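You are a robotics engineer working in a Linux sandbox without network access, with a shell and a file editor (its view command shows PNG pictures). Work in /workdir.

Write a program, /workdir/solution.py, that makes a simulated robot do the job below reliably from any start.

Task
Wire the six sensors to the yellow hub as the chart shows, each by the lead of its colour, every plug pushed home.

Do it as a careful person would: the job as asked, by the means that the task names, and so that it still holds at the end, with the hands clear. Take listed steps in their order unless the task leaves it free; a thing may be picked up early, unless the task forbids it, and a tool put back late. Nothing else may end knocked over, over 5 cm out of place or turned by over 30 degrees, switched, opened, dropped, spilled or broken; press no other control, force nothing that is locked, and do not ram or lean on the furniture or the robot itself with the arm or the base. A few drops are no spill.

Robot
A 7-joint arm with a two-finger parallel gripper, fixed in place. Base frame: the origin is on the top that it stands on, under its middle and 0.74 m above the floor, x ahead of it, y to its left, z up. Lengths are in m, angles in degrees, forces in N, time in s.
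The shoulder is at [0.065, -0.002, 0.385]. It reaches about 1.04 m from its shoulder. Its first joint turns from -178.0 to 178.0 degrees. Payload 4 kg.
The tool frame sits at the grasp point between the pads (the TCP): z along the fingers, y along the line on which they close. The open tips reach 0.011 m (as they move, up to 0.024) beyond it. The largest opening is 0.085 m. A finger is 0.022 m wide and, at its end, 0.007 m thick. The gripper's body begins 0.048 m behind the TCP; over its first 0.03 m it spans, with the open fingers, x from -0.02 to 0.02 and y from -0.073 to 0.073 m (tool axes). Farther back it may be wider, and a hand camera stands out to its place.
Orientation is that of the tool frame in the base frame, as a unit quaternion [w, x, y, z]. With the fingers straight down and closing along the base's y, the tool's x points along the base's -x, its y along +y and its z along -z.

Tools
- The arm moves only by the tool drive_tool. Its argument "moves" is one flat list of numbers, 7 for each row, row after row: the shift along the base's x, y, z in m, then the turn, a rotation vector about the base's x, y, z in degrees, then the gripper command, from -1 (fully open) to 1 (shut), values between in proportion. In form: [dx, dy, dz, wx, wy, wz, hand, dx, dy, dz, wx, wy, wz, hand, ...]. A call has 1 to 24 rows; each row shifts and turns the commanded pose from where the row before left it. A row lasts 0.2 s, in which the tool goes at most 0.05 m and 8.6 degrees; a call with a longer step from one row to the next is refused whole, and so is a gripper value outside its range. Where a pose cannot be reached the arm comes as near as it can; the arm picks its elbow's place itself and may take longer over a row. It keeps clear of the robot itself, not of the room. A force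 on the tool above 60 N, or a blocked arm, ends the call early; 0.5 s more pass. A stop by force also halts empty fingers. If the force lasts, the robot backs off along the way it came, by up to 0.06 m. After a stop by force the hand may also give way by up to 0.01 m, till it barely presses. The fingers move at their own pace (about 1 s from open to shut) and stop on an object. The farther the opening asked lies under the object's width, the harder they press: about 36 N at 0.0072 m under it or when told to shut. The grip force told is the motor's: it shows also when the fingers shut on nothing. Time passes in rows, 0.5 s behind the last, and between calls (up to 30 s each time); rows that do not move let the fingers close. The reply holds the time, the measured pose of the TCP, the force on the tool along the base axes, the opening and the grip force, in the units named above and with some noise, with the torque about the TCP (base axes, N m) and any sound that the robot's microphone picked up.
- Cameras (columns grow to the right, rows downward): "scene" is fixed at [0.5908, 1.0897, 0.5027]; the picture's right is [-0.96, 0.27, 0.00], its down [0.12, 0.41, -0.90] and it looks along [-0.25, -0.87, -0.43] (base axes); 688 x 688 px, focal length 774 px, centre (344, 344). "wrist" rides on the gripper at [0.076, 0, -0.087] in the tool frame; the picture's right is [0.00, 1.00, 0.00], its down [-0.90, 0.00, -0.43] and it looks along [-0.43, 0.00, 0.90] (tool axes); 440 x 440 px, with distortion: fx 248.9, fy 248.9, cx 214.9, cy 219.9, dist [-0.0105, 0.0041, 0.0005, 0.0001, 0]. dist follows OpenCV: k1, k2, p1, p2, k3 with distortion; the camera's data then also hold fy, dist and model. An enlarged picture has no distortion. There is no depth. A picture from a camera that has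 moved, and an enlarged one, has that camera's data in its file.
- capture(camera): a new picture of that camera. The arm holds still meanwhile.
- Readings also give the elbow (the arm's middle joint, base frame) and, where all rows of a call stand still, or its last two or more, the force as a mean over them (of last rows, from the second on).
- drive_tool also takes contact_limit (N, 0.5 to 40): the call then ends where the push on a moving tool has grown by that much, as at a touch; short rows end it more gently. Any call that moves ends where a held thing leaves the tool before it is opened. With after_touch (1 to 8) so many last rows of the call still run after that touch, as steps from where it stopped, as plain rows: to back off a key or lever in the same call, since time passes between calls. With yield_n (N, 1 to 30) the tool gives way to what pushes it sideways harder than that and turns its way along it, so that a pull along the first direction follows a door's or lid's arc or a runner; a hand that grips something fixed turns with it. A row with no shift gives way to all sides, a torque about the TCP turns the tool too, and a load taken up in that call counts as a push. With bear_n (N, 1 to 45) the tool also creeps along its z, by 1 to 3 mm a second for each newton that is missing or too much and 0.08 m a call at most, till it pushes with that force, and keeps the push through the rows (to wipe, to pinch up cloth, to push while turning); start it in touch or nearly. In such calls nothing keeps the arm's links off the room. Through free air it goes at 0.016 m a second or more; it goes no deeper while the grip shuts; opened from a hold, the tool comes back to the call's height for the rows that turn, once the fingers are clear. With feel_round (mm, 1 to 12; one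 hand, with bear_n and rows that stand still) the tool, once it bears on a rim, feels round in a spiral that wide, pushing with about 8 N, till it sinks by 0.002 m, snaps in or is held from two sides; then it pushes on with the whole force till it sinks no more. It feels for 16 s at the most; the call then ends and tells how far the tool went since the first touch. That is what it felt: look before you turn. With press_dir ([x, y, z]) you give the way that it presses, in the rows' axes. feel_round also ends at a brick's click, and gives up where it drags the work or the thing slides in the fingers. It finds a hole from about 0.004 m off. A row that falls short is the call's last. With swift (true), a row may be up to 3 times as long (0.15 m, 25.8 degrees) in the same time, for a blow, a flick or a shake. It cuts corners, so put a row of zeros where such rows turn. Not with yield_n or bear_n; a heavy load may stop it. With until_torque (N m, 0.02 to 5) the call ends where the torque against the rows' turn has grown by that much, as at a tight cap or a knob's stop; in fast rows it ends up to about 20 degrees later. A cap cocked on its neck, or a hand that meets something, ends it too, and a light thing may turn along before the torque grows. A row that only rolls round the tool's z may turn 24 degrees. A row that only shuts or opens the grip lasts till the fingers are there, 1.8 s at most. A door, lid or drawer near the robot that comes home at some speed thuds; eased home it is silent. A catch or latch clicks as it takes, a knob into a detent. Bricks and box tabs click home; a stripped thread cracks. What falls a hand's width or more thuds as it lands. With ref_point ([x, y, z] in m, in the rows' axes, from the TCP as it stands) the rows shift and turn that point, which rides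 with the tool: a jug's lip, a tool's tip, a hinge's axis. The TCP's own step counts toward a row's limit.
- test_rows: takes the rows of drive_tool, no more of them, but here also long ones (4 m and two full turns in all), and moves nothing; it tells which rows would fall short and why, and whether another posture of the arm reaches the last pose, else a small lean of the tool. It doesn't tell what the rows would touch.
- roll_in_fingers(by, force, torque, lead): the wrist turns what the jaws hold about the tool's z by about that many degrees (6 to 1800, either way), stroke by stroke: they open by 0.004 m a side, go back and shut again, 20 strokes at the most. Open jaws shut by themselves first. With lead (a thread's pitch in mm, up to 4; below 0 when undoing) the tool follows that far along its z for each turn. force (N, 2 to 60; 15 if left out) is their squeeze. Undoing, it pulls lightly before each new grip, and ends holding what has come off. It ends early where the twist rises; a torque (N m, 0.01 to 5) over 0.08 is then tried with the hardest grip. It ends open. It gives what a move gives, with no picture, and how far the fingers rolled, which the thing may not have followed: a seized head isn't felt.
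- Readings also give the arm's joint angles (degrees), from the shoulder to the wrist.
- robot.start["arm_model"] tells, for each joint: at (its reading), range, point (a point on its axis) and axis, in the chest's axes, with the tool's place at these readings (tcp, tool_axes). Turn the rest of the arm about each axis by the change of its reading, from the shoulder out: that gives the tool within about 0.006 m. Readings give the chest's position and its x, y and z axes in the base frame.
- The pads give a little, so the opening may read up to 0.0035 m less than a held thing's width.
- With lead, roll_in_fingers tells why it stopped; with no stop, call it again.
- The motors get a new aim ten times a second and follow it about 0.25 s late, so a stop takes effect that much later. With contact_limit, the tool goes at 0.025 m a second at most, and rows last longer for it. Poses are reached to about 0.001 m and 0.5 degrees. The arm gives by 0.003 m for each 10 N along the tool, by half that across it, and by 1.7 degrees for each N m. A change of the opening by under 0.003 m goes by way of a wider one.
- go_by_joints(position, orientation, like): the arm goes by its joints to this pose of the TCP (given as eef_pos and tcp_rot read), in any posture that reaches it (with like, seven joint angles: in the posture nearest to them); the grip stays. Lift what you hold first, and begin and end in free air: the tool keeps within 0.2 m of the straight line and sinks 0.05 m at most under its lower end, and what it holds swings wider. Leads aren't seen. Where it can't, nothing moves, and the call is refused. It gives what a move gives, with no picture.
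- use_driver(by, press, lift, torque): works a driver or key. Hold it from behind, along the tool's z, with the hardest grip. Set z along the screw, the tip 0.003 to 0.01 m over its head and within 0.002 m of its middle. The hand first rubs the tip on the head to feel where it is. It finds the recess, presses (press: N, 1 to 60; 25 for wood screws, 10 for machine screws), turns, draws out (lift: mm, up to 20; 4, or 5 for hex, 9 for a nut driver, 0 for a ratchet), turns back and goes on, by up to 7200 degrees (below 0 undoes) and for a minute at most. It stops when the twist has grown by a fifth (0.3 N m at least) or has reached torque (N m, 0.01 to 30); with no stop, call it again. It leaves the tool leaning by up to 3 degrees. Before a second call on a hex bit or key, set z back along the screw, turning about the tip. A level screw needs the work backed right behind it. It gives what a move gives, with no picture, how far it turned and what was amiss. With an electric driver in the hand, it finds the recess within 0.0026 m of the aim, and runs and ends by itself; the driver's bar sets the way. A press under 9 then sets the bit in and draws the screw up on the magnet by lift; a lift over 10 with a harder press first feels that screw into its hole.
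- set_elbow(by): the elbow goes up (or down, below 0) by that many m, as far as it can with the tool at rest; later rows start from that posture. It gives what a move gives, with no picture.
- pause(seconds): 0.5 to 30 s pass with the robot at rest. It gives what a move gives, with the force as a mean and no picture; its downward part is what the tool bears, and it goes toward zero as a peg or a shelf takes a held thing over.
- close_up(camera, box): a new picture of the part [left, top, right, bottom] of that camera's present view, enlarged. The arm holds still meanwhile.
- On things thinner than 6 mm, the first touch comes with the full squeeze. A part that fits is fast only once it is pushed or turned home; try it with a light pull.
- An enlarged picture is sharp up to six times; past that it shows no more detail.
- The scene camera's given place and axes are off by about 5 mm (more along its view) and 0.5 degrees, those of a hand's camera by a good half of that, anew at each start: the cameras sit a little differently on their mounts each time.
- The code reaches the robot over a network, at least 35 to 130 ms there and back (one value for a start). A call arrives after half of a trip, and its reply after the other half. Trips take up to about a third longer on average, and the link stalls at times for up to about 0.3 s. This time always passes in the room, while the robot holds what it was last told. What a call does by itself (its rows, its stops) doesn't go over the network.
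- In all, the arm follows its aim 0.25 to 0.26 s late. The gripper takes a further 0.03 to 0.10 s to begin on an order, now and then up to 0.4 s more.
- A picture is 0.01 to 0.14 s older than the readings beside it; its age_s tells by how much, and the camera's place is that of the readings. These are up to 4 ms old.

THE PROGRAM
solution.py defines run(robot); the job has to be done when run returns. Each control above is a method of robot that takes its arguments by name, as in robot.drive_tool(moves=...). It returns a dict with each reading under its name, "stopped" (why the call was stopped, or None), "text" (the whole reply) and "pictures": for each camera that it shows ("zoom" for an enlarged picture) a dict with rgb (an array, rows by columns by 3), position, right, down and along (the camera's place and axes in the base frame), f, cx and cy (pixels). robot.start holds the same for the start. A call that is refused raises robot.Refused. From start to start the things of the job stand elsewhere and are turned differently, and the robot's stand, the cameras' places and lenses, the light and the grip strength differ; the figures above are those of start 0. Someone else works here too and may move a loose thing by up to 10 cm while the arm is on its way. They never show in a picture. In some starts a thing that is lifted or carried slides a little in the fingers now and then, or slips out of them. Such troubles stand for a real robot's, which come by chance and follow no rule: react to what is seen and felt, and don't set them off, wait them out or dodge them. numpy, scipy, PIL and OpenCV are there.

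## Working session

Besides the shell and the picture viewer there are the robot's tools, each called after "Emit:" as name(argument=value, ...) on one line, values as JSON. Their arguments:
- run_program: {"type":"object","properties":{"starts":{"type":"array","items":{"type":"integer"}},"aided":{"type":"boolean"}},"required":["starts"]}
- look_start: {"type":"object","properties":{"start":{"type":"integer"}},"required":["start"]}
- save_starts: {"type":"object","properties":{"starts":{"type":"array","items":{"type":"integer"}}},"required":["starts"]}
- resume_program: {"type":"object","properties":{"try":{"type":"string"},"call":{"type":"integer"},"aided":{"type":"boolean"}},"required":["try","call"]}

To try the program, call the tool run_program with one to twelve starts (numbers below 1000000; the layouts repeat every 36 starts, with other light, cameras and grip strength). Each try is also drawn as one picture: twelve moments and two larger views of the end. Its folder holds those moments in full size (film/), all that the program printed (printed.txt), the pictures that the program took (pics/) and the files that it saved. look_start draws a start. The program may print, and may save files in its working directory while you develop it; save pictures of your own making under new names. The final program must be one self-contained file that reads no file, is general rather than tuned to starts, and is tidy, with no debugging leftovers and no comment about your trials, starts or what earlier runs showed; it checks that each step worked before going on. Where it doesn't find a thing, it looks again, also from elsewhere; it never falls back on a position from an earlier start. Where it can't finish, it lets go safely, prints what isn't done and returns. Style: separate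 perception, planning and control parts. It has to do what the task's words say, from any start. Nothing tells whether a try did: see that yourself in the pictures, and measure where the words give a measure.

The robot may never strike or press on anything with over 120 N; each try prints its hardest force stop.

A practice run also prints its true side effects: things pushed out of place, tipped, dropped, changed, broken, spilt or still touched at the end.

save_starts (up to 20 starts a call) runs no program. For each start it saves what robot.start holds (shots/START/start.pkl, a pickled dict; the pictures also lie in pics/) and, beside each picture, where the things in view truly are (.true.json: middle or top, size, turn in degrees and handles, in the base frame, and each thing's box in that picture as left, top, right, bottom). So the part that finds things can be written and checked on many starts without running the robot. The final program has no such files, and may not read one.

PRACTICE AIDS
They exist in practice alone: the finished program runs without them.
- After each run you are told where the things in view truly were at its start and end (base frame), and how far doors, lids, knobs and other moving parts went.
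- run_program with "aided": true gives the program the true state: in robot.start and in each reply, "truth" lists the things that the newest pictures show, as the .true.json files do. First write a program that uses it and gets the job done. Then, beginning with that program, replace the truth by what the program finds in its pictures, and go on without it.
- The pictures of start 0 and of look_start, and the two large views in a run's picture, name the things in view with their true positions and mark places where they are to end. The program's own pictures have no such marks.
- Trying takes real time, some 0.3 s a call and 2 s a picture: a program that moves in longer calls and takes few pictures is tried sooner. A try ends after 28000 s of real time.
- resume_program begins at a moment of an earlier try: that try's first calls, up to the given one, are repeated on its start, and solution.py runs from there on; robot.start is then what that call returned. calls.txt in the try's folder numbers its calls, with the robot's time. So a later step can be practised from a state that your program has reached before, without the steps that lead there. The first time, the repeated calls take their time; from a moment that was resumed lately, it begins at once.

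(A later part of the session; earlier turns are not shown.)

```bash
cd /workdir && wc -l src/*.py dev/tail.py && ls runs
```

```text
  149 src/a_head.py
  186 src/b_view.py
   71 src/c_chart.py
  409 src/d_leads.py
  102 src/e_plan.py
  410 src/f_moves.py
   93 src/g_arm.py
  319 src/h_job.py
   70 dev/tail.py
 1809 total
003_start3
004_start3
005_start3
006_start3
007_start0
007_start1
007_start12
007_start14
007_start15
007_start17
007_start19
007_start24
007_start29
007_start33
007_start4
007_start7
008_start0
008_start15
008_start18
008_start29
008_start34
009_start0
009_start18
009_start3
010_start0
010_start18
010_start29
010_start3
010_start34
010_start7
```

```bash
cd /workdir && cat src/a_head.py src/e_plan.py src/f_moves.py
```

```text
"""Wires six sensors to the yellow hub as the chart behind it shows.

Perception finds the rail that carries hub and sensors, reads the chart and
locates the plugs.  Planning picks the next plug that can be gripped, or a lead
to pull clear first.  Control grips, carries and pushes each plug home.
"""
from dataclasses import dataclass, replace
from functools import lru_cache
from itertools import islice, product

import cv2
import numpy as np
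from scipy import ndimage, optimize, sparse
from scipy.spatial import cKDTree
from scipy.spatial.transform import Rotation

# ---------------------------------------------------------------------------
# The things and the robot (lengths in m)
# ---------------------------------------------------------------------------
# Rail frame: u runs along the rail from sensor F to sensor A, v out of the
# socket faces, z up from the bench; the origin lies under the hub face's middle.
SOCKET_U = {"A": 0.275, "B": 0.220, "C": 0.165, "D": -0.165, "E": -0.220, "F": -0.275,
            "1": 0.095, "2": 0.057, "3": 0.019, "4": -0.019, "5": -0.057, "6": -0.095}
SENSORS, PORTS = "ABCDEF", "123456"
SOCKET_Z = 0.045
HOLE_RADIUS, RING_RADIUS = 0.0050, 0.0089
HUB_BOX = ((-0.116, 0.116), (-0.048, 0.0), (0.014, 0.082))
RAIL_BOX = ((-0.305, 0.305), (-0.060, 0.001), (0.0, 0.082))
BEYOND_BOXES = (((-0.6, 0.6), (-0.4, -0.095), (0.0, 0.35)), ((0.425, 0.7), (0.06, 0.3), (0.0, 0.15)))
SENSOR_BACK_V, SENSOR_TOP = -0.048, 0.080
# The part of the bench where the leads may lie, and the step in which cables are traced.
SURVEY_U, SURVEY_V, PATH_STEP = (-0.50, 0.48), (-0.05, 0.37), 0.005

# A plug's parts, as distances back from its tip; pushed home, it is in by HOME_DEPTH.
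HOME_DEPTH, NUT_END, GRIP_BACK, BOOT_END, PLUG_LENGTH = 0.0106, 0.023, 0.035, 0.041, 0.053
PLUG_RADIUS, CABLE_RADIUS, CABLE_LENGTH = 0.0075, 0.0025, 0.36
# The coloured boot: distance from the tip, radius, and the radius's change with that distance.
BOOT_PROFILE = np.array([(s, 0.0073, 0.0) for s in (0.025, 0.029, 0.033, 0.037, 0.040)]
                        + [(s, 0.0032 + 0.2 * (PLUG_LENGTH - s), -0.2) for s in (0.046, 0.048, 0.050, 0.052)]
                        + [(0.056, 0.0024, 0.0)])
# The plug's circular edges, and points on its flanks: distance from the tip, and radius.
PLUG_RIMS = ((0.00075, 0.00445), (0.01055, 0.0073), (0.02295, 0.0072), (0.0532, 0.0030))
PLUG_FLANKS = ([(s, 0.0045) for s in (0.001, 0.003, 0.005)] + [(s, 0.00785) for s in (0.012, 0.015, 0.018, 0.021)]
               + [(0.034, 0.0075), (0.038, 0.0075), (0.046, 0.0042), (0.048, 0.0038), (0.050, 0.0034), (0.052, 0.0030)])

# Shares of red, green and blue in each lead's colour and in the bench's wood.
LEAD_CHROMA = {"yellow": (0.498, 0.402, 0.100), "green": (0.230, 0.515, 0.255),
               "purple": (0.346, 0.217, 0.437), "orange": (0.585, 0.282, 0.133),
               "blue": (0.215, 0.293, 0.492), "red": (0.646, 0.198, 0.156)}
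COLOURS = tuple(LEAD_CHROMA)
LEAST_SHARE = np.array([0.44, 0.28, 0.27, 0.42, 0.14, 0.28])
WOOD_CHROMA = np.array([0.422, 0.339, 0.239])

CAMERA_AT = np.array([0.0763, 0.0, -0.0871])
CAMERA_AXES = np.array([[0.0, -0.90259, -0.43051], [1.0, 0.0, 0.0], [0.0, -0.43051, 0.90259]])
CAMERA_TILT = 25.5
FULL_OPENING, FINGER_REACH, FINGER_HALF_WIDTH, FINGER_THICKNESS = 0.085, 0.024, 0.011, 0.007
SHOULDER = np.array([0.06, 0.0, 0.385])
STAND_BOX = ((-0.25, 0.125), (-0.11, 0.225), (0.0, 0.104))
WRIST_TO_TCP = 0.310
WRIST_RANGE, WRIST_TURN = (0.275, 0.720), 165
UP = np.array([0.0, 0.0, 1.0])


class Trouble(Exception):
    """A step has failed in a way that the job cannot recover from."""


class Mishap(Exception):
    """A step has failed, and the bench needs a new look."""


def unit(vector):
    return np.asarray(vector, float) / np.linalg.norm(vector)


def heading(degrees):
    return np.array([np.cos(np.radians(degrees)), np.sin(np.radians(degrees)), 0.0])


def bearing(vector):
    return float(np.degrees(np.arctan2(vector[1], vector[0])))


def wrapped(degrees):
    return (degrees + 180.0) % 360.0 - 180.0


def turn(rotation_vector):
    """The rotation matrix of a rotation vector in degrees."""
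    return Rotation.from_rotvec(rotation_vector, degrees=True).as_matrix()


@dataclass
class Pose:
    """A pose of the tool.  With all angles at 0 the fingers point down and the camera is on the +x side.

    yaw turns the camera's side, roll leans the tool about the level line towards
    that side, and pitch then leans its top towards the camera's side.
    """
    position: np.ndarray
    yaw: float
    pitch: float = 0.0
    roll: float = 0.0

    @classmethod
    def of(cls, position, axes):
        yaw, roll, pitch = Rotation.from_matrix(axes * [1, -1, -1]).as_euler("ZXY", degrees=True)
        return cls(np.array(position, float), yaw, pitch, roll)

    @property
    def axes(self):
        return Rotation.from_euler("ZXY", [self.yaw, self.roll, self.pitch], degrees=True).as_matrix() * [1, -1, -1]

    def moved(self, shift):
        return replace(self, position=self.position + shift)

    def at_height(self, z):
        return self.moved(UP * (z - self.position[2]))

    def drawn_back(self, distance):
        return self.moved(-distance * self.axes[:, 2])


@dataclass
class Rail:
    """The pose of the rail on the bench."""
    x: float
    y: float
    yaw: float

    @property
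    def axes(self):
        return turn([0, 0, self.yaw])

    @property
    def outward(self):
        return heading(self.yaw + 90)

    def to_base(self, points):
        return np.asarray(points, float) @ self.axes.T + [self.x, self.y, 0.0]

    def to_rail(self, points):
        return (np.asarray(points, float) - [self.x, self.y, 0.0]) @ self.axes

    def socket(self, name):
        return self.to_base([SOCKET_U[name], 0.0, SOCKET_Z])


# ---------------------------------------------------------------------------
# Planning: reach and poses
# ---------------------------------------------------------------------------
def wrist_distance(pose):
    return float(np.linalg.norm(pose.position - pose.axes[:, 2] * WRIST_TO_TCP - SHOULDER))


def looking_pose(camera, target, yaw, off_axis=0.0):
    """The pose that sees the target `off_axis` degrees below the picture's middle.

    The camera gives way towards or from the shoulder as far as the arm's reach demands.
    """
    camera = np.array(camera, float)
    for _ in range(20):
        x, y, z = unit(target - camera) @ Pose(camera, yaw).axes
        pose = Pose(camera, yaw, np.degrees(np.arcsin(-x)) - CAMERA_TILT - off_axis, np.degrees(np.arctan2(-y, z)))
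        pose = pose.moved(-pose.axes @ CAMERA_AT)
        distance = wrist_distance(pose)
        excess = distance - np.clip(distance, WRIST_RANGE[0] + 0.02, WRIST_RANGE[1] - 0.01)
        if abs(excess) < 0.002:
            break
        camera -= 0.4 * excess * heading(bearing(camera - SHOULDER))
    return pose


def survey_poses(rail, variant=0):
    """Four poses high above the bench; every part of it is in view from two of them at least."""
    cameras = np.array([(-0.15, 0.09, 0.46), (0.12, 0.08, 0.46), (0.12, 0.26, 0.44), (-0.15, 0.28, 0.46)])
    cameras += [(0, 0, 0), (-0.06, 0.04, -0.04), (0.05, 0.02, -0.06), (0, 0.06, 0.02)][variant]
    return [looking_pose(rail.to_base(camera), rail.to_base([0.8 * camera[0], 0.14, 0.0]), rail.yaw + 90, -13)
            for camera in cameras]


def chart_looks(rail):
    """Poses that see the chart behind the hub."""
    return [looking_pose(rail.to_base(camera), rail.to_base([0.0, -0.15, 0.16]), rail.yaw + 90, -16)
            for camera in ((-0.03, 0.12, 0.40), (-0.08, 0.16, 0.38), (0.0, 0.08, 0.46))]


def search_poses():
    """Poses that look over the bench all round the robot."""
    return [looking_pose(0.36 * heading(azimuth) + 0.52 * UP, 0.50 * heading(azimuth), azimuth + 90, -12)
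            for azimuth in (60, 20, -20, -60, -100, 100, 140)]


def socket_looks(rail):
    """Poses that see the sockets with the tool turned and leaning in different ways."""
    looks = [((0.0, 0.15, 0.28), 0.0, 0, 0), ((0.06, 0.15, 0.18), 0.19, 40, -10),
             ((0.0, 0.19, 0.17), 0.0, 0, -14), ((-0.04, 0.15, 0.18), -0.17, -40, -10)]
    return [looking_pose(rail.to_base(camera), rail.to_base([u, 0.0, SOCKET_Z]), rail.yaw + 90 + skew, off_axis)
            for camera, u, skew, off_axis in looks]


def inspection_pose(rail, sockets, variant):
    """A pose that sees the plugs in these sockets from above."""
    u = np.mean([SOCKET_U[socket] for socket in sockets])
    camera = rail.to_base([u + 0.03 * variant, 0.075 + 0.04 * variant, 0.27])
    return looking_pose(camera, rail.to_base([u, 0.02, SOCKET_Z]), rail.yaw + 90, -8)


def wrist_turn(pose):
    """The last joint's angle at this pose, with the elbow straight up."""
    return wrapped(pose.yaw - bearing(pose.position - SHOULDER) - 15) + 15


def reachable(pose):
    return WRIST_RANGE[0] <= wrist_distance(pose) <= WRIST_RANGE[1] and abs(wrist_turn(pose)) <= WRIST_TURN


def within_reach(pose, near=WRIST_RANGE[0] + 0.005, far=WRIST_RANGE[1] - 0.005):
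    """The pose, shifted towards or from the shoulder if it is near the limits of the arm's reach."""
    for _ in range(4):
        distance = wrist_distance(pose)
        pose = pose.moved((np.clip(distance, near, far) - distance) * heading(bearing(pose.position - SHOULDER)))
    return pose


def change_between(start, end):
    """The shift and the rotation vector that lead from one pose to the other."""
    return end.position - start.position, Rotation.from_matrix(end.axes @ start.axes.T).as_rotvec(degrees=True)


def poses_between(start, end, step, angle):
    """Poses up to `end` in steps of at most that size, on a line that is straight as far as the reach allows."""
    first, last = (np.array([wrist_turn(pose), pose.pitch, pose.roll]) for pose in (start, end))
    reach = [*WRIST_RANGE, wrist_distance(start), wrist_distance(end)]

    def pose_at(share):
        position = start.position + share * (end.position - start.position)
        twist, pitch, roll = first + share * (last - first)
        return within_reach(Pose(position, bearing(position - SHOULDER) + twist, pitch, roll), min(reach), max(reach))

    count = 1
    while True:
        poses = [pose_at(index / count) for index in range(1, count)] + [end]
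        sizes = np.linalg.norm([change_between(*pair) for pair in zip([start] + poses, poses)], axis=-1)
        excess = np.max(sizes / [step, angle])
        if excess <= 1 or count > 200:
            return poses
        count = int(np.ceil(count * excess))


# ---------------------------------------------------------------------------
# Planning: room for the hand
# ---------------------------------------------------------------------------
RELEASE_OPENING = 0.023


@lru_cache(maxsize=None)
def hand_points(opening):
    """Points on the outside of the gripper, its camera and its counterweight, in the tool frame."""
    half = opening / 2
    z, x, y = np.array([(-0.068, 0.014, 0.062 + 0.3 * half), (-0.030, 0.014, half + 0.033),
                        (-0.021, 0.014, half + 0.028), (-0.013, 0.011, half + 0.016), (0.008, 0.011, half + 0.013),
                        (FINGER_REACH, FINGER_HALF_WIDTH, half + FINGER_THICKNESS)]).T
    fingers = [(across * np.interp(level, z, x), side * np.interp(level, z, y), level)
               for level in np.linspace(z[0], z[-1], 20) for across in (-1, 0, 1) for side in (-1, 1)]
    links = product((-0.02, 0.02), (-half - 0.012, 0.0, half + 0.012), np.linspace(-0.06, -0.016, 5))
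    body = [radius * heading(angle) + level * UP for angle in range(0, 360, 30)
            for radius, level in ((0.036, -0.068), (0.039, -0.10), (0.047, -0.15), (0.047, -0.22))]
    boxes = (((0.062, 0.098), (-0.013, 0.013), (-0.112, -0.082)), ((-0.060, -0.038), (-0.022, 0.022), (-0.113, -0.078)))
    return np.vstack([fingers, list(links), body, *map(box_corners, boxes)])


def box_distance(points, box):
    low, high = np.array(box).T
    return np.linalg.norm(np.maximum(0, np.maximum(low - points, points - high)), axis=-1)


class Bench:
    """The result of a survey, and what it leaves room for."""

    def __init__(self, rail, wiring, leads):
        self.rail, self.wiring, self.leads = rail, wiring, leads
        self.plugs = [(plug, socket) for lead in leads for plug, socket in zip(lead.ends, lead.sockets)]
        parts = [(lead.colour, lead.cable, CABLE_RADIUS) for lead in leads]
        for plug, _ in self.plugs:
            parts += [(plug.colour, plug.back(np.linspace(0.016, 0.038, 6)), PLUG_RADIUS),
                      (plug.colour, plug.back(np.array([0.003, 0.008, 0.044, 0.049])), 0.0045)]
        self.points = np.vstack([points for _, points, _ in parts])
        self.colours = np.concatenate([[colour] * len(points) for colour, points, _ in parts])
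        self.radii = np.concatenate([[radius] * len(points) for _, points, radius in parts])
        self.anchored = np.isin(self.colours, [plug.colour for plug, socket in self.plugs if socket])

    def hand_gap(self, pose, opening, own=None):
        """The distance from the hand to the nearest fixed thing or plug in a socket, other than `own`."""
        points = pose.position + hand_points(opening) @ pose.axes.T
        local = self.rail.to_rail(points)
        gaps = [box_distance(points, STAND_BOX) - 0.008, box_distance(local, RAIL_BOX)]
        gaps += [box_distance(local, box) for box in BEYOND_BOXES]
        for _, socket in self.plugs:
            if socket and socket != own:
                axis = ((SOCKET_U[socket],) * 2, (0.0, 0.036), (SOCKET_Z,) * 2)
                gaps.append(box_distance(local, axis) - PLUG_RADIUS)
        return np.min(gaps)

    def fits(self, pose, opening, own=None):
        return reachable(pose) and self.hand_gap(pose, opening, own) > 0.002

    def fingers_free(self, pose, opening, colour):
        """Whether nothing but the lead to be gripped lies under or between the fingers."""
        x, y, z = ((self.points - pose.position) @ pose.axes).T
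        gripped = (self.colours == colour) & (np.abs(y) < 0.008)
        return not np.any(~gripped & (np.abs(x) < FINGER_HALF_WIDTH + self.radii) & (z - self.radii < FINGER_REACH)
                          & (np.abs(y) < opening / 2 + FINGER_THICKNESS + self.radii + 0.0005))

    def covered(self, colour, points, reach):
        """For each point of a lead, whether another lead passes over it within this reach."""
        others = self.points[self.colours != colour]
        near = np.linalg.norm(points[:, None, :2] - others[:, :2], axis=-1) < reach
        return np.any(near & (others[:, 2] > points[:, 2:] + 0.004), axis=1)

    def in_the_way(self, colour, spot, shifts):
        """For each low move of the fingers from the spot, how far they would run into other leads' hanging cables."""
        hanging = self.points[self.anchored & (self.colours != colour) & (self.points[:, 2] > 0.012), :2]
        ways = spot[:2] + np.linspace(0, 1, 9)[:, None, None] * shifts[:, :2]
< truncated lines 326-386 >
...nue
        for gap in (0.006, 0.0035):
            opening = 2 * (radius + gap)
            if (bench.fingers_free(pose, opening, colour) and bench.fits(pose, opening, own)
                    and bench.hand_gap(pose.drawn_back(0.03), opening, own) > 0.002):
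                yield Grip(spot, way, radius, pose, opening, cost + 50 * (0.006 - gap))
                break


def settled(plug):
    """The plug, put level on the bench if that is where it seems to lie."""
    if plug.middle[2] > PLUG_RADIUS + 0.002 or abs(plug.way[2]) > 0.2:
        return plug
    way = heading(bearing(plug.way))
    return replace(plug, tip=plug.middle * [1, 1, 0] + PLUG_RADIUS * UP + GRIP_BACK * way, way=way)


def centred(hold):
    """A plug, given in the tool frame, as it lies once the pads have shut on it."""
    way = unit(hold.way * [1, 0, 1])
    return replace(hold, tip=hold.middle * [1, 0, 1] + GRIP_BACK * way, way=way)


def spot_offset(colour, grip, sights):
    """How far to the side of the grip's spot the lead lies in these sights."""
    offsets = np.outer(np.linspace(-0.008, 0.008, 33), unit(np.cross(UP, grip.way)))
    depths = np.mean([sight.inside(colour, grip.spot + offsets + along * grip.way)
                      for sight in sights for along in (-0.004, 0.0, 0.004)], axis=0)
    if not np.nan_to_num(depths, nan=-1).max() > -0.001:
        raise Mishap("the lead is not where it was seen")
    return offsets[np.nanargmax(depths)]


def carry_poses(start, end):
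    """The way of a held plug from just above the bench to above `end`."""
    near_stand = min(box_distance(pose.position, STAND_BOX) for pose in (start, end)) < 0.06
    height = 0.145 if near_stand else 0.12
    way = (end.position - start.position) * [1, 1, 0]
    risen = start.moved(way * min(0.5, 0.025 / max(np.linalg.norm(way), 1e-3)))
    return [within_reach(pose.at_height(height)) for pose in (risen, end)]


def socket_pose(bench, hold, socket, roll):
    """The tool pose in which the held plug (given in the tool frame) is home in the socket."""
    flipped = hold.way[0] > 0
    pose = Pose(np.zeros(3), bench.rail.yaw + 90 + 180 * flipped, np.degrees(np.arctan(-hold.way[2] / hold.way[0])), roll)
    return pose.moved(home_plug(hold.colour, bench.rail, socket).tip - pose.axes @ hold.tip)


def socket_roll(bench, hold, socket):
    """The least roll about the plug's axis at which the socket is in reach, or None."""
    for roll in sorted(range(-36, 37, 4), key=abs):
        home = socket_pose(bench, hold, socket, roll)
        before = home.moved(bench.rail.outward * 0.025)
        if all(map(reachable, (before, before.moved(0.06 * UP)))) and bench.fits(home, RELEASE_OPENING, socket):
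            return roll
    return None


def swing_between(start, end):
    """How far the tool turns about the vertical on its way between the poses."""
    return (wrist_turn(end) + bearing(end.position - SHOULDER)) - (wrist_turn(start) + bearing(start.position - SHOULDER))


# ---------------------------------------------------------------------------
# Planning: the next step
# ---------------------------------------------------------------------------
@dataclass
class Step:
    """connect: put the plug in the socket.  shift: lift the lead to `goal`.  rake: press on it and draw it there."""
    kind: str
    plug: Plug
    grip: Grip
    goal: Pose
    cost: float
    socket: str = None
    in_socket: bool = False


def connect_step(bench, plug, socket, in_socket=False):
    """The best way to bring this plug home in the socket, or None."""
    plug, best = settled(plug), None
    for grip in grips_at(bench, plug.colour, plug.middle, plug.way, PLUG_RADIUS, socket if in_socket else None):
        if best and grip.cost > best.cost:
            break
        hold = plug.in_tool(grip.pose)
        roll = grip.pose.roll if in_socket else socket_roll(bench, hold, socket)
        if roll is not None:
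            goal = socket_pose(bench, hold, socket, roll)
            cost = grip.cost + 0.01 * abs(roll) + 0.03 * max(0, abs(goal.pitch) - 12)
            if abs(swing_between(grip.pose, goal)) < 185 and (not best or cost < best.cost):
                best = Step("connect", plug, grip, goal, cost, socket, in_socket)
    return best


def loop_cost(bench, lead):
    """How much the lead, once plugged in at both ends, would bar the way to other leads' loose plugs."""
    first, second = (SOCKET_U[socket] for socket in bench.wiring[lead.colour])
    depth, t = 0.26 - 0.46 * abs(first - second), np.linspace(0, 1, 40)
    loop = np.column_stack([first + (second - first) * t * t * (3 - 2 * t), 0.043 + depth * 3 * t * (1 - t)])
    cost = 0.0
    for plug, socket in bench.plugs:
        if not socket and plug.colour != lead.colour:
            place = bench.rail.to_rail(plug.middle)[:2]
            cost += np.clip((0.045 - np.linalg.norm(loop - place, axis=1).min()) / 0.02, 0, 1)
            cost += np.clip((0.1 - place[1]) / 0.025, 0, 2.5) * (min(first, second) - 0.06 < place[0] < max(first, second) + 0.06)
    for other in bench.leads:
        if other.ends and not all(other.sockets) and other is not lead:
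            u, v, _ = bench.rail.to_rail(other.path).T
            cost += sum(np.clip((0.13 - v[np.abs(u - leg) < 0.01].min(initial=1.0)) / 0.06, 0, 1.2) for leg in (first, second))
    return cost


def cover_cost(bench, lead, end):
    """The risk that lifting this end scoops up other leads, or winds it round them."""
    plug, path = lead.ends[end], lead.path_from(end)
    on_plug = bench.covered(lead.colour, plug.back(np.linspace(-0.004, PLUG_LENGTH + 0.01, 12)), 0.011).any()
    crossings = ndimage.label(bench.covered(lead.colour, path[:int(0.2 / PATH_STEP)], 0.007))[1]
    return 7.0 * on_plug + 1.0 * crossings


def trailing_cost(bench, lead, end, socket):
    """How badly the lead's other end would come to lie if this end went into the socket first."""
    plug, other = lead.ends[end], lead.ends[1 - end]
    other_socket = next(name for name in bench.wiring[lead.colour] if name != socket)
    crossed = ((other.middle - plug.middle) @ bench.rail.axes[:, 0]) * (SOCKET_U[other_socket] - SOCKET_U[socket]) < 0
    pivot = bench.rail.socket(socket) * [1, 1, 0] + 0.085 * bench.rail.outward
    way, distance = heading(bearing(other.middle - pivot)), np.linalg.norm(other.middle - pivot)
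    pushed = max(0.0, 0.31 - distance)
    place = pivot + way * (0.31 - 0.3 * pushed)
    return 6 * crossed + 25 * pushed + 0.4 * min(bench.awkwardness(lead.colour, place[None], way[None])[0], 5)


def connect_steps(bench, lead):
    for end, (plug, stuck_in) in enumerate(zip(lead.ends, lead.sockets)):
        if stuck_in or not plug.seen:
            continue
        for socket in bench.wiring[lead.colour]:
            if socket not in lead.sockets:
                step = connect_step(bench, plug, socket)
                if step:
                    trailing = 0 if any(lead.sockets) else trailing_cost(bench, lead, end, socket)
                    yield end, replace(step, cost=step.cost + cover_cost(bench, lead, end) + trailing)


def handles(lead, end):
    """Spots by which this end can be moved: distance from its plug's middle, spot, way towards the tip, radius."""
    plug, other, path = lead.ends[end], lead.ends[1 - end], lead.path_from(end)
    offset = PLUG_LENGTH - GRIP_BACK
    if plug.seen:
        yield 0.0, settled(plug).middle, settled(plug).way, PLUG_RADIUS
    for index in range(4, len(path) - 8):
        if index % (2 if index < 18 else 6) == 0 and np.linalg.norm(lead.cable - path[index], axis=1).min() < 0.004:
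            spot = path[index] if path[index, 2] > 0.005 else path[index] * [1, 1, 0] + CABLE_RADIUS * UP
            yield offset + index * PATH_STEP, spot, heading(bearing(path[index - 2] - path[index + 2])), CABLE_RADIUS
    if other.seen and not lead.sockets[1 - end]:
        yield 2 * offset + CABLE_LENGTH, settled(other).middle, -settled(other).way, PLUG_RADIUS


def shift_options(lead, end, distance, spot, way):
    """Moves of a handle (shift, turn), each with the plug's expected middle and direction after it."""
    plug, path = lead.ends[end], lead.path_from(end)
    options = []
    if distance < 0.11:
        for spin in (0, 30, -30, 60, -60):
            lever, new_way = turn([0, 0, spin]) @ (plug.middle - spot), turn([0, 0, spin]) @ plug.way
            options += [(length * heading(angle), spin, spot + length * heading(angle) + lever, new_way)
                        for length in (0.04, 0.07, 0.10, 0.13) for angle in range(0, 360, 30)]
    for length in (0.05, 0.08, 0.12):
        index = int((length - PLUG_LENGTH + GRIP_BACK) / PATH_STEP)
        if length < distance and index + 3 < len(path):
            options.append((-length * heading(bearing(way)), 0, path[index], heading(bearing(path[index - 3] - path[index + 3]))))
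    return options


def slack_cost(bench, lead, end, distance, spot, shifts):
    """What shifts of a handle cost by pulling at the lead's other end or pushing it about."""
    anchor = lead.ends[1 - end].back(PLUG_LENGTH)
    spans = np.linalg.norm(spot + shifts - anchor, axis=1)
    rest = CABLE_LENGTH + PLUG_LENGTH - GRIP_BACK - distance
    if lead.sockets[1 - end]:
        return np.where(spans > max(rest - 0.04, np.linalg.norm(spot - anchor) - 0.01), np.inf, 0.0)
    moved = np.abs(spans - np.linalg.norm(spot - anchor)) if rest > 0 else np.linalg.norm(shifts, axis=1)
    ways = np.tile(lead.ends[1 - end].way, (len(shifts), 1))
    places = lead.ends[1 - end].middle + (ways * (ways * shifts).sum(1, keepdims=True) if rest > 0 else shifts)
    before = bench.awkwardness(lead.colour, lead.ends[1 - end].middle[None], ways[:1])
    return 3 * moved + 0.4 * np.maximum(bench.awkwardness(lead.colour, places, ways) - before, 0)


def shift_steps(bench, lead, end):
    """Ways to lift the lead by some handle and lay it down so that this end's plug can be gripped."""
    plug = lead.ends[end]
    for distance, spot, way, radius in handles(lead, end):
        options = shift_options(lead, end, distance, spot, way)
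        outward = way if distance < CABLE_LENGTH else -way
        grips = list(islice(grips_at(bench, lead.colour, spot, outward, radius), 3)) if options else []
        if not grips:
            continue
        shifts, spins, middles, ways = map(np.array, zip(*options))
        sprung_back = middles + 0.3 * (plug.middle - middles)
        costs = (0.7 * bench.awkwardness(lead.colour, middles, ways) + 0.5 * bench.awkwardness(lead.colour, sprung_back, ways)
                 + slack_cost(bench, lead, end, distance, spot, shifts) + 200 * bench.in_the_way(lead.colour, spot, shifts)
                 + 3 * np.linalg.norm(shifts, axis=1) + np.abs(spins) / 120 + 6 * min(distance, 0.1)
                 + np.maximum(bench.rail.to_rail(spot + shifts)[:, 1] - 0.26, 0) / 0.01
                 + 3 * (np.linalg.norm((middles - plug.middle)[:, :2], axis=1) < 0.02))
        for choice, grip in product(np.argsort(costs)[:25], grips):
            target = (spot + shifts[choice]) * [1, 1, 0] + UP * max(radius + 0.002, min(spot[2], 0.012))
            goal = replace(grip.pose, yaw=grip.pose.yaw + spins[choice],
                           position=target + turn([0, 0, spins[choice]]) @ (grip.pose.position - spot))
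            if np.isfinite(costs[choice]) and abs(swing_between(grip.pose, goal)) < 90 and bench.fits(goal, grip.opening):
                yield Step("shift", plug, grip, goal, 2.5 + 0.4 * grip.cost + costs[choice])
                break


def rake_steps(bench, lead, end):
    """Ways to draw this end away from the rail with the shut fingers, where there is no room to grip it."""
    plug, rail = lead.ends[end], bench.rail
    for distance, spot, way, radius in handles(lead, end):
        v = rail.to_rail(spot)[1]
        if distance > 0.13 or not 0.012 < v < 0.07 or spot[2] > 0.015 or abs(way @ rail.outward) > 0.7:
            continue
        tip = spot + rail.outward * (max(0.0235, v - radius - 0.014) - v) + radius * UP
        for roll in (0, 10, -10, 20, -20):
            pose = Pose(tip, rail.yaw + 90, 0.0, roll).drawn_back(FINGER_REACH)
            goals = [pose.moved(rail.outward * (target - v)) for target in (0.09, 0.105, 0.12)]
            if bench.fits(pose, 0.0) and bench.fits(goals[-1], 0.0):
                shifts = np.array([goal.position - pose.position for goal in goals])
                costs = (bench.awkwardness(lead.colour, plug.middle + 0.85 * shifts, np.tile(plug.way, (3, 1)))
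                         + 300 * bench.in_the_way(lead.colour, tip, shifts))
                cost = 4 + 0.5 * costs.min() + 10 * abs(distance - 0.04) + 40 * max(0, 0.025 - v) + 0.02 * abs(roll)
                yield Step("rake", plug, Grip(spot, way, radius, pose, 0.0, 0.0), goals[int(costs.argmin())], cost)
                break


def lead_cost(bench, lead):
    """Half-wired leads come first, then those near the rail, which later loops would bury."""
    if any(lead.sockets):
        return -3.0
    return 16 * min(bench.rail.to_rail(plug.middle)[1] for plug in lead.ends) + 2 * loop_cost(bench, lead)


def repeat_cost(step, tried):
    """What speaks against a step among those tried since a plug last went home."""
    cost = 0.0
    for earlier in tried:
        if earlier.plug.colour == step.plug.colour:
            cost += 1.2 * (step.kind != "connect")
            if earlier.kind == step.kind and np.linalg.norm(step.plug.middle - earlier.plug.middle) < 0.03:
                cost += 0.8 + 2.0 * (np.linalg.norm(step.grip.spot - earlier.grip.spot) < 0.015)
    return cost


def lead_steps(bench, lead, tried):
    """Ways to connect the lead's loose ends and, if none is good, ways to move them to better places."""
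    connects = list(connect_steps(bench, lead))
    steps = [step for _, step in connects]
    if min((step.cost + repeat_cost(step, tried) for step in steps), default=np.inf) > 2.5:
        for end in (0, 1):
            if not lead.sockets[end]:
                easy = any(own == end and step.cost + repeat_cost(step, tried) < 4 for own, step in connects)
                steps += [replace(step, cost=step.cost + 3 * easy)
                          for step in (*shift_steps(bench, lead, end), *rake_steps(bench, lead, end))]
    return steps


def plan_steps(bench, unsure, tried):
    """All useful next steps, the best first.  The plugs in the `unsure` sockets need another push."""
    pushes = [connect_step(bench, plug, socket, in_socket=True) for plug, socket in bench.plugs if socket in unsure]
    steps = [replace(step, cost=-5.0) for step in pushes if step]
    for lead in bench.leads:
        if lead.ends and not all(lead.sockets):
            priority = lead_cost(bench, lead)
            steps += [replace(step, cost=step.cost + priority) for step in lead_steps(bench, lead, tried)]
    return sorted((replace(step, cost=step.cost + repeat_cost(step, tried)) for step in steps), key=lambda step: step.cost)
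```

```bash
cd /workdir && cat src/g_arm.py src/h_job.py
```

```text
# ---------------------------------------------------------------------------
# Control: the arm
# ---------------------------------------------------------------------------
def grip_command(opening):
    return float(np.clip(1 - 2 * opening / FULL_OPENING, -1, 1))


class Arm:
    """Moves the tool, and keeps the commanded pose (`aim`) beside the measured one (`pose`)."""

    def __init__(self, robot):
        self.robot = robot
        self.lens = robot.start["pictures"]["wrist"]
        self.camera_error = np.zeros(6)
        self.opening = FULL_OPENING
        self.snaps = self.pops = 0
        self.note(robot.start)
        self.aim = self.pose

    def note(self, reply):
        w, x, y, z = reply["tcp_rot"]
        self.pose = Pose.of(reply["eef_pos"], Rotation.from_quat([x, y, z, w]).as_matrix())
        self.force = np.array(reply.get("mean force", reply["force"]), float)
        self.width = reply["width"]
        self.joints = reply["joint angles"]
        self.snaps += "snap" in str(reply.get("heard"))
        self.pops += "pop" in str(reply.get("heard"))

    def go(self, *poses, step=0.045, angle=8.0, rest=0, **options):
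        """Moves through the poses and rests for so many rows; returns False if a stop cut it short."""
        rows, last, command = [], self.aim, grip_command(self.opening)
        for goal in poses:
            for pose in poses_between(last, goal, step, angle):
                rows.append([*map(float, np.concatenate(change_between(last, pose))), command])
                last = pose
        rows += [[0.0] * 6 + [command]] * rest
        for first in range(0, len(rows), 24):
            reply = self.robot.drive_tool(moves=sum(rows[first:first + 24], []), **options)
            self.note(reply)
            if reply["stopped"]:
                self.aim = self.pose
                return False
        self.aim = last
        return True

    def reach(self, *poses, **options):
        """Like `go`, for moves that nothing should stop."""
        if not self.go(*poses, **options):
            raise Mishap("the arm was stopped on its way")

    def set_opening(self, opening):
        self.opening = opening
        self.go(self.aim)

    def settle(self, pose, tolerance=0.0006, tries=5):
        """Nudges the tool until it is measured at the pose, or meets something."""
        for _ in range(tries):
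            shift, spin = change_between(self.pose, pose)
            if np.linalg.norm(shift) < tolerance and np.linalg.norm(spin) < 0.8:
                break
            if not self.go(Pose.of(self.aim.position + 0.8 * shift, turn(0.8 * spin) @ self.aim.axes), contact_limit=6):
                break
        self.aim = self.pose

    def swing_to(self, pose):
        """Goes by the joints into the posture with the elbow up and the last joint free to turn."""
        x, y, z, w = Rotation.from_matrix(pose.axes).as_quat()
        like = [bearing(pose.position - SHOULDER), 25, 0, 70, 0, 85, wrist_turn(pose)]
        try:
            self.note(self.robot.go_by_joints(position=[float(value) for value in pose.position],
                                              orientation=[float(value) for value in (w, x, y, z)],
                                              like=[float(value) for value in like]))
            self.aim = self.pose
        except self.robot.Refused:
            self.go(pose)

    def raise_elbow(self):
        """Brings the elbow back over the arm if it has drifted to one side."""
        if abs(self.joints[2]) > 25:
            self.note(self.robot.set_elbow(by=0.3))

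    def look(self):
        return View(self.robot.capture(camera="wrist")["pictures"]["wrist"], self.camera_error)

    def look_at(self, points):
        """An enlarged view of the points from the hand camera."""
        axes = self.pose.axes
        right, down, along = (axes @ CAMERA_AXES).T
        place = dict(position=self.pose.position + axes @ CAMERA_AT, right=right, down=down, along=along)
        box = View({**self.lens, **place}, self.camera_error).box_round(points)
        return View(self.robot.close_up(camera="wrist", box=box)["pictures"]["zoom"], self.camera_error)


# ---------------------------------------------------------------------------
# Control: getting to know the bench
# ---------------------------------------------------------------------------
def rail_guesses(arm):
    """Rough poses of the rail: from the scene camera first, then from the hand camera all round the robot."""
    yield find_rail(View(arm.robot.start["pictures"]["scene"]))
    yield find_rail(View(arm.robot.capture(camera="scene")["pictures"]["scene"]))
    for pose in search_poses():
        arm.swing_to(pose)
        yield find_rail(arm.look())


def measure_rail(arm):
    """Finds the rail, and calibrates the hand camera on its sockets."""
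    arm.go(within_reach(arm.aim.at_height(0.42)))
    for rail in filter(None, rail_guesses(arm)):
        arm.swing_to(survey_poses(rail)[0])
        rail = find_rail(arm.look()) or rail
        pictures = []
        for pose in socket_looks(rail):
            arm.go(pose, rest=1)
            pictures.append(arm.look().picture)
        rail, error, sound = calibrate(pictures, rail)
        arm.go(survey_poses(rail)[0], rest=1)
        if sound:
            arm.camera_error = error
            return rail
    raise Trouble("the hub was not found")


def learn_wiring(arm, rail, gains):
    """Reads the chart from several poses, until two readings agree."""
    readings = []
    for pose in chart_looks(rail):
        arm.go(pose, rest=1)
        reading = read_chart(arm.look(), gains)
        if reading in readings:
            return reading
        readings += [reading] if reading else []
    if len(readings) != 1:
        raise Trouble("the chart could not be read")
    return readings[0]


# ---------------------------------------------------------------------------
# Control: the job
# ---------------------------------------------------------------------------
CLEAR_Z, LOOK_GAP = 0.26, 0.020
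# The push at which a move among the leads ends; a plug needs 10 N to be pulled out.
GENTLE = 6.0
# Where to try next, sideways and up, when the tip meets the socket's face instead of its hole.
SEARCH_OFFSETS = ((0, 0), (0, -0.0028), (0, 0.0028), (0.0022, 0), (-0.0022, 0), (0, -0.0055), (0, 0.0055))
MOST_STEPS = 70


class Job:
    """Surveys the bench, does the best step, and goes on so until every plug is home."""

    def __init__(self, arm):
        self.arm = arm
        self.rail = measure_rail(arm)
        self.gains = white_balance(arm.look(), self.rail)
        self.wiring = learn_wiring(arm, self.rail, self.gains)
        self.colour_at = {socket: colour for colour, sockets in self.wiring.items() for socket in sockets}
        self.bench = None
        self.filled = set()     # the sockets that hold their plugs
        self.unsure = set()     # those of them whose plugs may not be home
        self.pushed_again = []  # the sockets whose plugs have had another full push
        self.tried = []         # the steps since a plug last went home
        self.picked_at = None

    def undone(self):
        return [f"{colour} lead to {'sensor' if socket in SENSORS else 'hub port'} {socket}"
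                for socket, colour in self.colour_at.items() if socket not in self.filled - self.unsure]

    def work(self):
        actions = {"connect": self.connect, "shift": self.shift, "rake": self.rake}
        idle = 0
        for _ in range(MOST_STEPS):
            self.survey(idle)
            if not self.undone():
                self.inspect()
                if not self.undone():
                    return
            steps = plan_steps(self.bench, self.unsure, self.tried)
            idle = 0 if steps else idle + 1
            if idle > 3:
                raise Trouble("no way was found to get hold of the remaining plugs")
            if steps:
                self.tried.append(steps[0])
                try:
                    actions[steps[0].kind](steps[0])
                except Mishap as mishap:
                    print(f"{steps[0].plug.colour} lead: {mishap}; looking again")
                self.withdraw()
        raise Trouble("too many steps have failed")

    def doubt(self, socket):
        """Notes that the socket's plug looks short of home, unless two full pushes have shown that it is not."""
        if self.pushed_again.count(socket) < 2:
            self.unsure.add(socket)

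    def survey(self, variant):
        """Looks at the whole bench from above, and finds the leads."""
        arm, rail, stations = self.arm, self.rail, []
        arm.opening, arm.aim = FULL_OPENING, arm.pose
        for pose in survey_poses(rail, variant):
            arm.go(pose, rest=1)
            arm.raise_elbow()
            stations.append([self.sight_of(rail.to_base([u, 0.155, 0.0]), 0.17) for u in (-0.3, 0.0, 0.3)])
        if arm.pops:
            self.filled, self.pushed_again, arm.pops = set(), [], 0
        leads = [find_lead(stations, colour, rail, sockets, self.filled) for colour, sockets in self.wiring.items()]
        self.bench = Bench(rail, self.wiring, leads)
        self.filled = {socket for _, socket in self.bench.plugs if socket}
        self.unsure &= self.filled
        for plug, socket in self.bench.plugs:
            if socket and depth_short(plug, rail) > 0.004:
                self.doubt(socket)

    def inspect(self):
        """Looks closely at every socket, to see that its plug is there and home."""
        for sockets in ("DEF", "456", "123", "ABC"):
            shorts = {socket: [] for socket in sockets}
            for variant in (0, 1):
                self.arm.go(inspection_pose(self.rail, sockets, variant), rest=1)
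                for socket in sockets:
                    sight = self.sight_of(self.rail.socket(socket) + 0.02 * self.rail.outward, 0.035)
                    shorts[socket].append(inspect_socket(self.colour_at[socket], self.rail, socket, sight))
            for socket, found in shorts.items():
                found = [short for short in found if short is not None]
                if not found:
                    self.filled.discard(socket)
                elif np.mean(found) > 0.0012:
                    self.doubt(socket)
        self.arm.go(survey_poses(self.rail)[2])

    def sight_of(self, point, reach):
        corners = point + box_corners(((-reach, reach), (-reach, reach), (0.0, 0.0))) @ self.rail.axes.T
        return Sight(self.arm.look_at(corners), self.gains)

    def look_closely(self, grip):
        """Brings the hand over the grip, and returns two sights of the spot taken on the way."""
        arm, above = self.arm, grip.pose.drawn_back(0.05)
        high = above.moved(0.07 * UP)
        beside = [within_reach(high.moved(side * 0.05 * grip.pose.axes[:, 1])) for side in (1, -1)]
        aside = max(beside, key=lambda pose: self.bench.hand_gap(pose, grip.opening))
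        arm.opening = grip.opening
        arm.reach(within_reach(aside.moved(0.06 * UP)), aside, rest=1)
        sights = [self.sight_of(grip.spot, 0.045)]
        arm.reach(within_reach(high), within_reach(above, *WRIST_RANGE), step=0.02, rest=1)
        return sights + [self.sight_of(grip.spot, 0.04)]

    def refind(self, plug, sights):
        found = fit_plug(plug, sights, [0.004, 0.004, 0.004, 0.2, 0.15])
        if not found.seen or np.linalg.norm(found.middle - plug.middle) > 0.012:
            raise Mishap("the plug is not where it was seen")
        return found

    def take(self, grip):
        """Comes down on the spot and shuts the fingers on the lead."""
        arm = self.arm
        arm.opening = grip.opening
        arm.reach(grip.pose.drawn_back(0.025), contact_limit=2 * GENTLE)
        arm.settle(grip.pose.drawn_back(0.025), tolerance=0.001, tries=3)
        if arm.go(grip.pose.drawn_back(0.001), step=0.005, contact_limit=GENTLE):
            arm.settle(grip.pose, tries=3)
        if (grip.pose.position - arm.pose.position) @ grip.pose.axes[:, 2] > 0.4 * grip.radius + 0.001:
            raise Mishap("something is under the fingers")
        self.picked_at = arm.pose
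        arm.set_opening(0.0)
        self.check_hold(grip)

    def check_hold(self, grip):
        if not -0.0036 < self.arm.width - 2 * grip.radius < 0.003:
            raise Mishap("the fingers do not hold what they should")

    def connect(self, step):
        """Grips the plug, carries it to its socket and pushes it home."""
        arm = self.arm
        plug = self.refind(step.plug, self.look_closely(step.grip))
        step = connect_step(self.bench, plug, step.socket, step.in_socket)
        if not step:
            raise Mishap("there is no room to grip the plug")
        self.take(step.grip)
        if step.in_socket:
            self.push_again(step)
        else:
            hold = centred(step.plug.in_tool(arm.pose))
            self.carry(step)
            self.insert(step, hold)

    def carry(self, step):
        """Brings the gripped plug over the other leads, to just in front of its socket."""
        arm = self.arm
        before = step.goal.moved(self.rail.outward * (HOME_DEPTH + LOOK_GAP))
        lifted = arm.aim.drawn_back(0.03)
        if not arm.go(lifted, *carry_poses(lifted, before), before, step=0.02, contact_limit=GENTLE):
            self.check_hold(step.grip)
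            raise Mishap("the lead is caught")

    def measure_hold(self, hold):
        """Where the plug now lies in the fingers."""
        pose = self.arm.pose
        expected = hold.in_base(pose)
        view = self.arm.look_at(expected.back(np.array([-0.016, PLUG_LENGTH + 0.016])))
        return held_plug(expected, view, -pose.axes[:, 2]).in_tool(pose)

    def insert(self, step, hold):
        """Feels for the socket's hole with the tip, and pushes the plug in until it snaps."""
        arm, outward = self.arm, self.rail.outward
        for sideways, up in SEARCH_OFFSETS:
            self.check_hold(step.grip)
            hold = self.measure_hold(hold)
            home = socket_pose(self.bench, hold, step.socket, step.goal.roll).moved(self.rail.axes @ [sideways, 0, up])
            before = home.moved(outward * (HOME_DEPTH + 0.004))
            arm.reach(before, step=0.005, contact_limit=2 * GENTLE)
            arm.settle(before)
            snaps = arm.snaps
            arm.go(home, step=0.004, rest=2)
            if (arm.pose.position - home.position) @ outward < 0.008:
                self.press(home, snaps)
            if arm.snaps > snaps or (arm.pose.position - home.position) @ outward < 0.003:
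                self.let_go_in_socket()
                self.filled.add(step.socket)
                self.unsure |= set() if arm.snaps > snaps else {step.socket}
                self.tried = []
                return
            arm.reach(home.moved(outward * (HOME_DEPTH + LOOK_GAP)), step=0.008, rest=1)
        raise Mishap("the plug did not go into its socket")

    def press(self, home, snaps):
        """Pushes the plug on, by aiming ever farther beyond home, until it snaps or the force is ample."""
        arm, outward = self.arm, self.rail.outward
        for beyond in (0.013, 0.019, 0.025, 0.031):
            if arm.snaps > snaps or arm.force @ outward > 26:
                break
            arm.go(home.moved(-beyond * outward), step=0.003, rest=2)

    def push_again(self, step):
        """Gives a plug that is in its socket a full push."""
        arm, snaps = self.arm, self.arm.snaps
        home = arm.pose.moved(-self.rail.outward * max(depth_short(step.plug, self.rail), 0.0))
        self.press(home, snaps)
        self.check_hold(step.grip)
        if arm.snaps > snaps or (arm.pose.position - home.position) @ self.rail.outward < 0.001:
            self.unsure.discard(step.socket)
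            self.pushed_again.append(step.socket)
        self.let_go_in_socket()

    def let_go_in_socket(self):
        """Takes the push off, and opens the fingers."""
        arm = self.arm
        arm.go(arm.aim.moved(self.rail.outward * ((arm.pose.position - arm.aim.position) @ self.rail.outward)), step=0.008)
        arm.set_opening(RELEASE_OPENING)

    def shift(self, step):
        """Lifts the lead by a plug or by its cable, and lays it down elsewhere."""
        arm, grip = self.arm, step.grip
        offset = spot_offset(step.plug.colour, grip, self.look_closely(grip))
        self.take(replace(grip, pose=grip.pose.moved(offset)))
        if not arm.go(arm.aim.drawn_back(0.02), step.goal.moved(0.02 * UP), step=0.012, contact_limit=0.7 * GENTLE):
            arm.go(arm.aim.moved(0.2 * (self.picked_at.position - arm.aim.position) * [1, 1, 0]))
        arm.go(arm.aim.at_height(step.goal.position[2]), step=0.005, contact_limit=0.5 * GENTLE)
        arm.set_opening(grip.opening)

    def rake(self, step):
        """Sets the shut fingers down behind the lead, or on it, and draws it away from the rail."""
        arm, grip = self.arm, step.grip
        spot_offset(step.plug.colour, grip, self.look_closely(replace(grip, opening=RELEASE_OPENING)))
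        arm.set_opening(0.0)
        arm.reach(grip.pose.drawn_back(0.015), contact_limit=GENTLE)
        arm.settle(grip.pose.drawn_back(0.015), tries=3)
        floor = grip.pose.at_height(FINGER_REACH * -grip.pose.axes[2, 2] + 0.0005)
        touched = not arm.go(floor, step=0.003, contact_limit=4)
        options = dict(bear_n=6) if touched else dict(contact_limit=GENTLE)
        arm.go(arm.aim.moved(step.goal.position - grip.pose.position), step=0.006, **options)
        arm.aim = arm.pose

    def withdraw(self):
        """Lays down what the fingers may still hold, and lifts the hand clear."""
        arm = self.arm
        if arm.opening == 0 and arm.width > 0.001:
            self.put_back()
        arm.go(arm.aim.drawn_back(0.04), contact_limit=GENTLE)
        for limit, swing in ((5, 40), (5, -80), (8, 40), (12, 0), (20, 0), (35, 0), (35, 0)):
            if arm.go(within_reach(arm.aim.at_height(max(CLEAR_Z, arm.aim.position[2]))), contact_limit=limit):
                return
            self.shake_off(swing)

    def put_back(self):
        """Returns the held lead to where it was picked up."""
        arm, above = self.arm, self.picked_at.drawn_back(0.03)
        if np.linalg.norm(arm.pose.position - self.picked_at.position) > 0.04:
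            arm.go(*carry_poses(arm.aim, above), above, step=0.02, contact_limit=2 * GENTLE)
        arm.go(arm.aim.at_height(self.picked_at.position[2] + 0.001), step=0.005, contact_limit=GENTLE)
        arm.set_opening(arm.width + 0.012)

    def shake_off(self, swing):
        """Slackens a cable that hangs on the hand, and lets it slip off by turning and working the fingers."""
        arm = self.arm
        slack = arm.aim.moved(0.03 * self.rail.outward).at_height(max(arm.aim.position[2] - 0.04, min(arm.aim.position[2], 0.115)))
        for pose in (within_reach(slack), replace(within_reach(slack), yaw=slack.yaw + swing)):
            if self.bench.fits(pose, arm.opening):
                arm.go(pose, contact_limit=GENTLE)
        if self.bench.fits(arm.aim, FULL_OPENING):
            arm.set_opening(RELEASE_OPENING if arm.opening == FULL_OPENING else FULL_OPENING)


def run(robot):
    job = None
    try:
        job = Job(Arm(robot))
        job.work()
        print("All twelve plugs are home.")
    except (Trouble, robot.Refused) as trouble:
        if job:
            job.withdraw()
        print(f"Stopped: {trouble}.  Not done: {', '.join(job.undone()) if job else 'all six leads'}.")
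```

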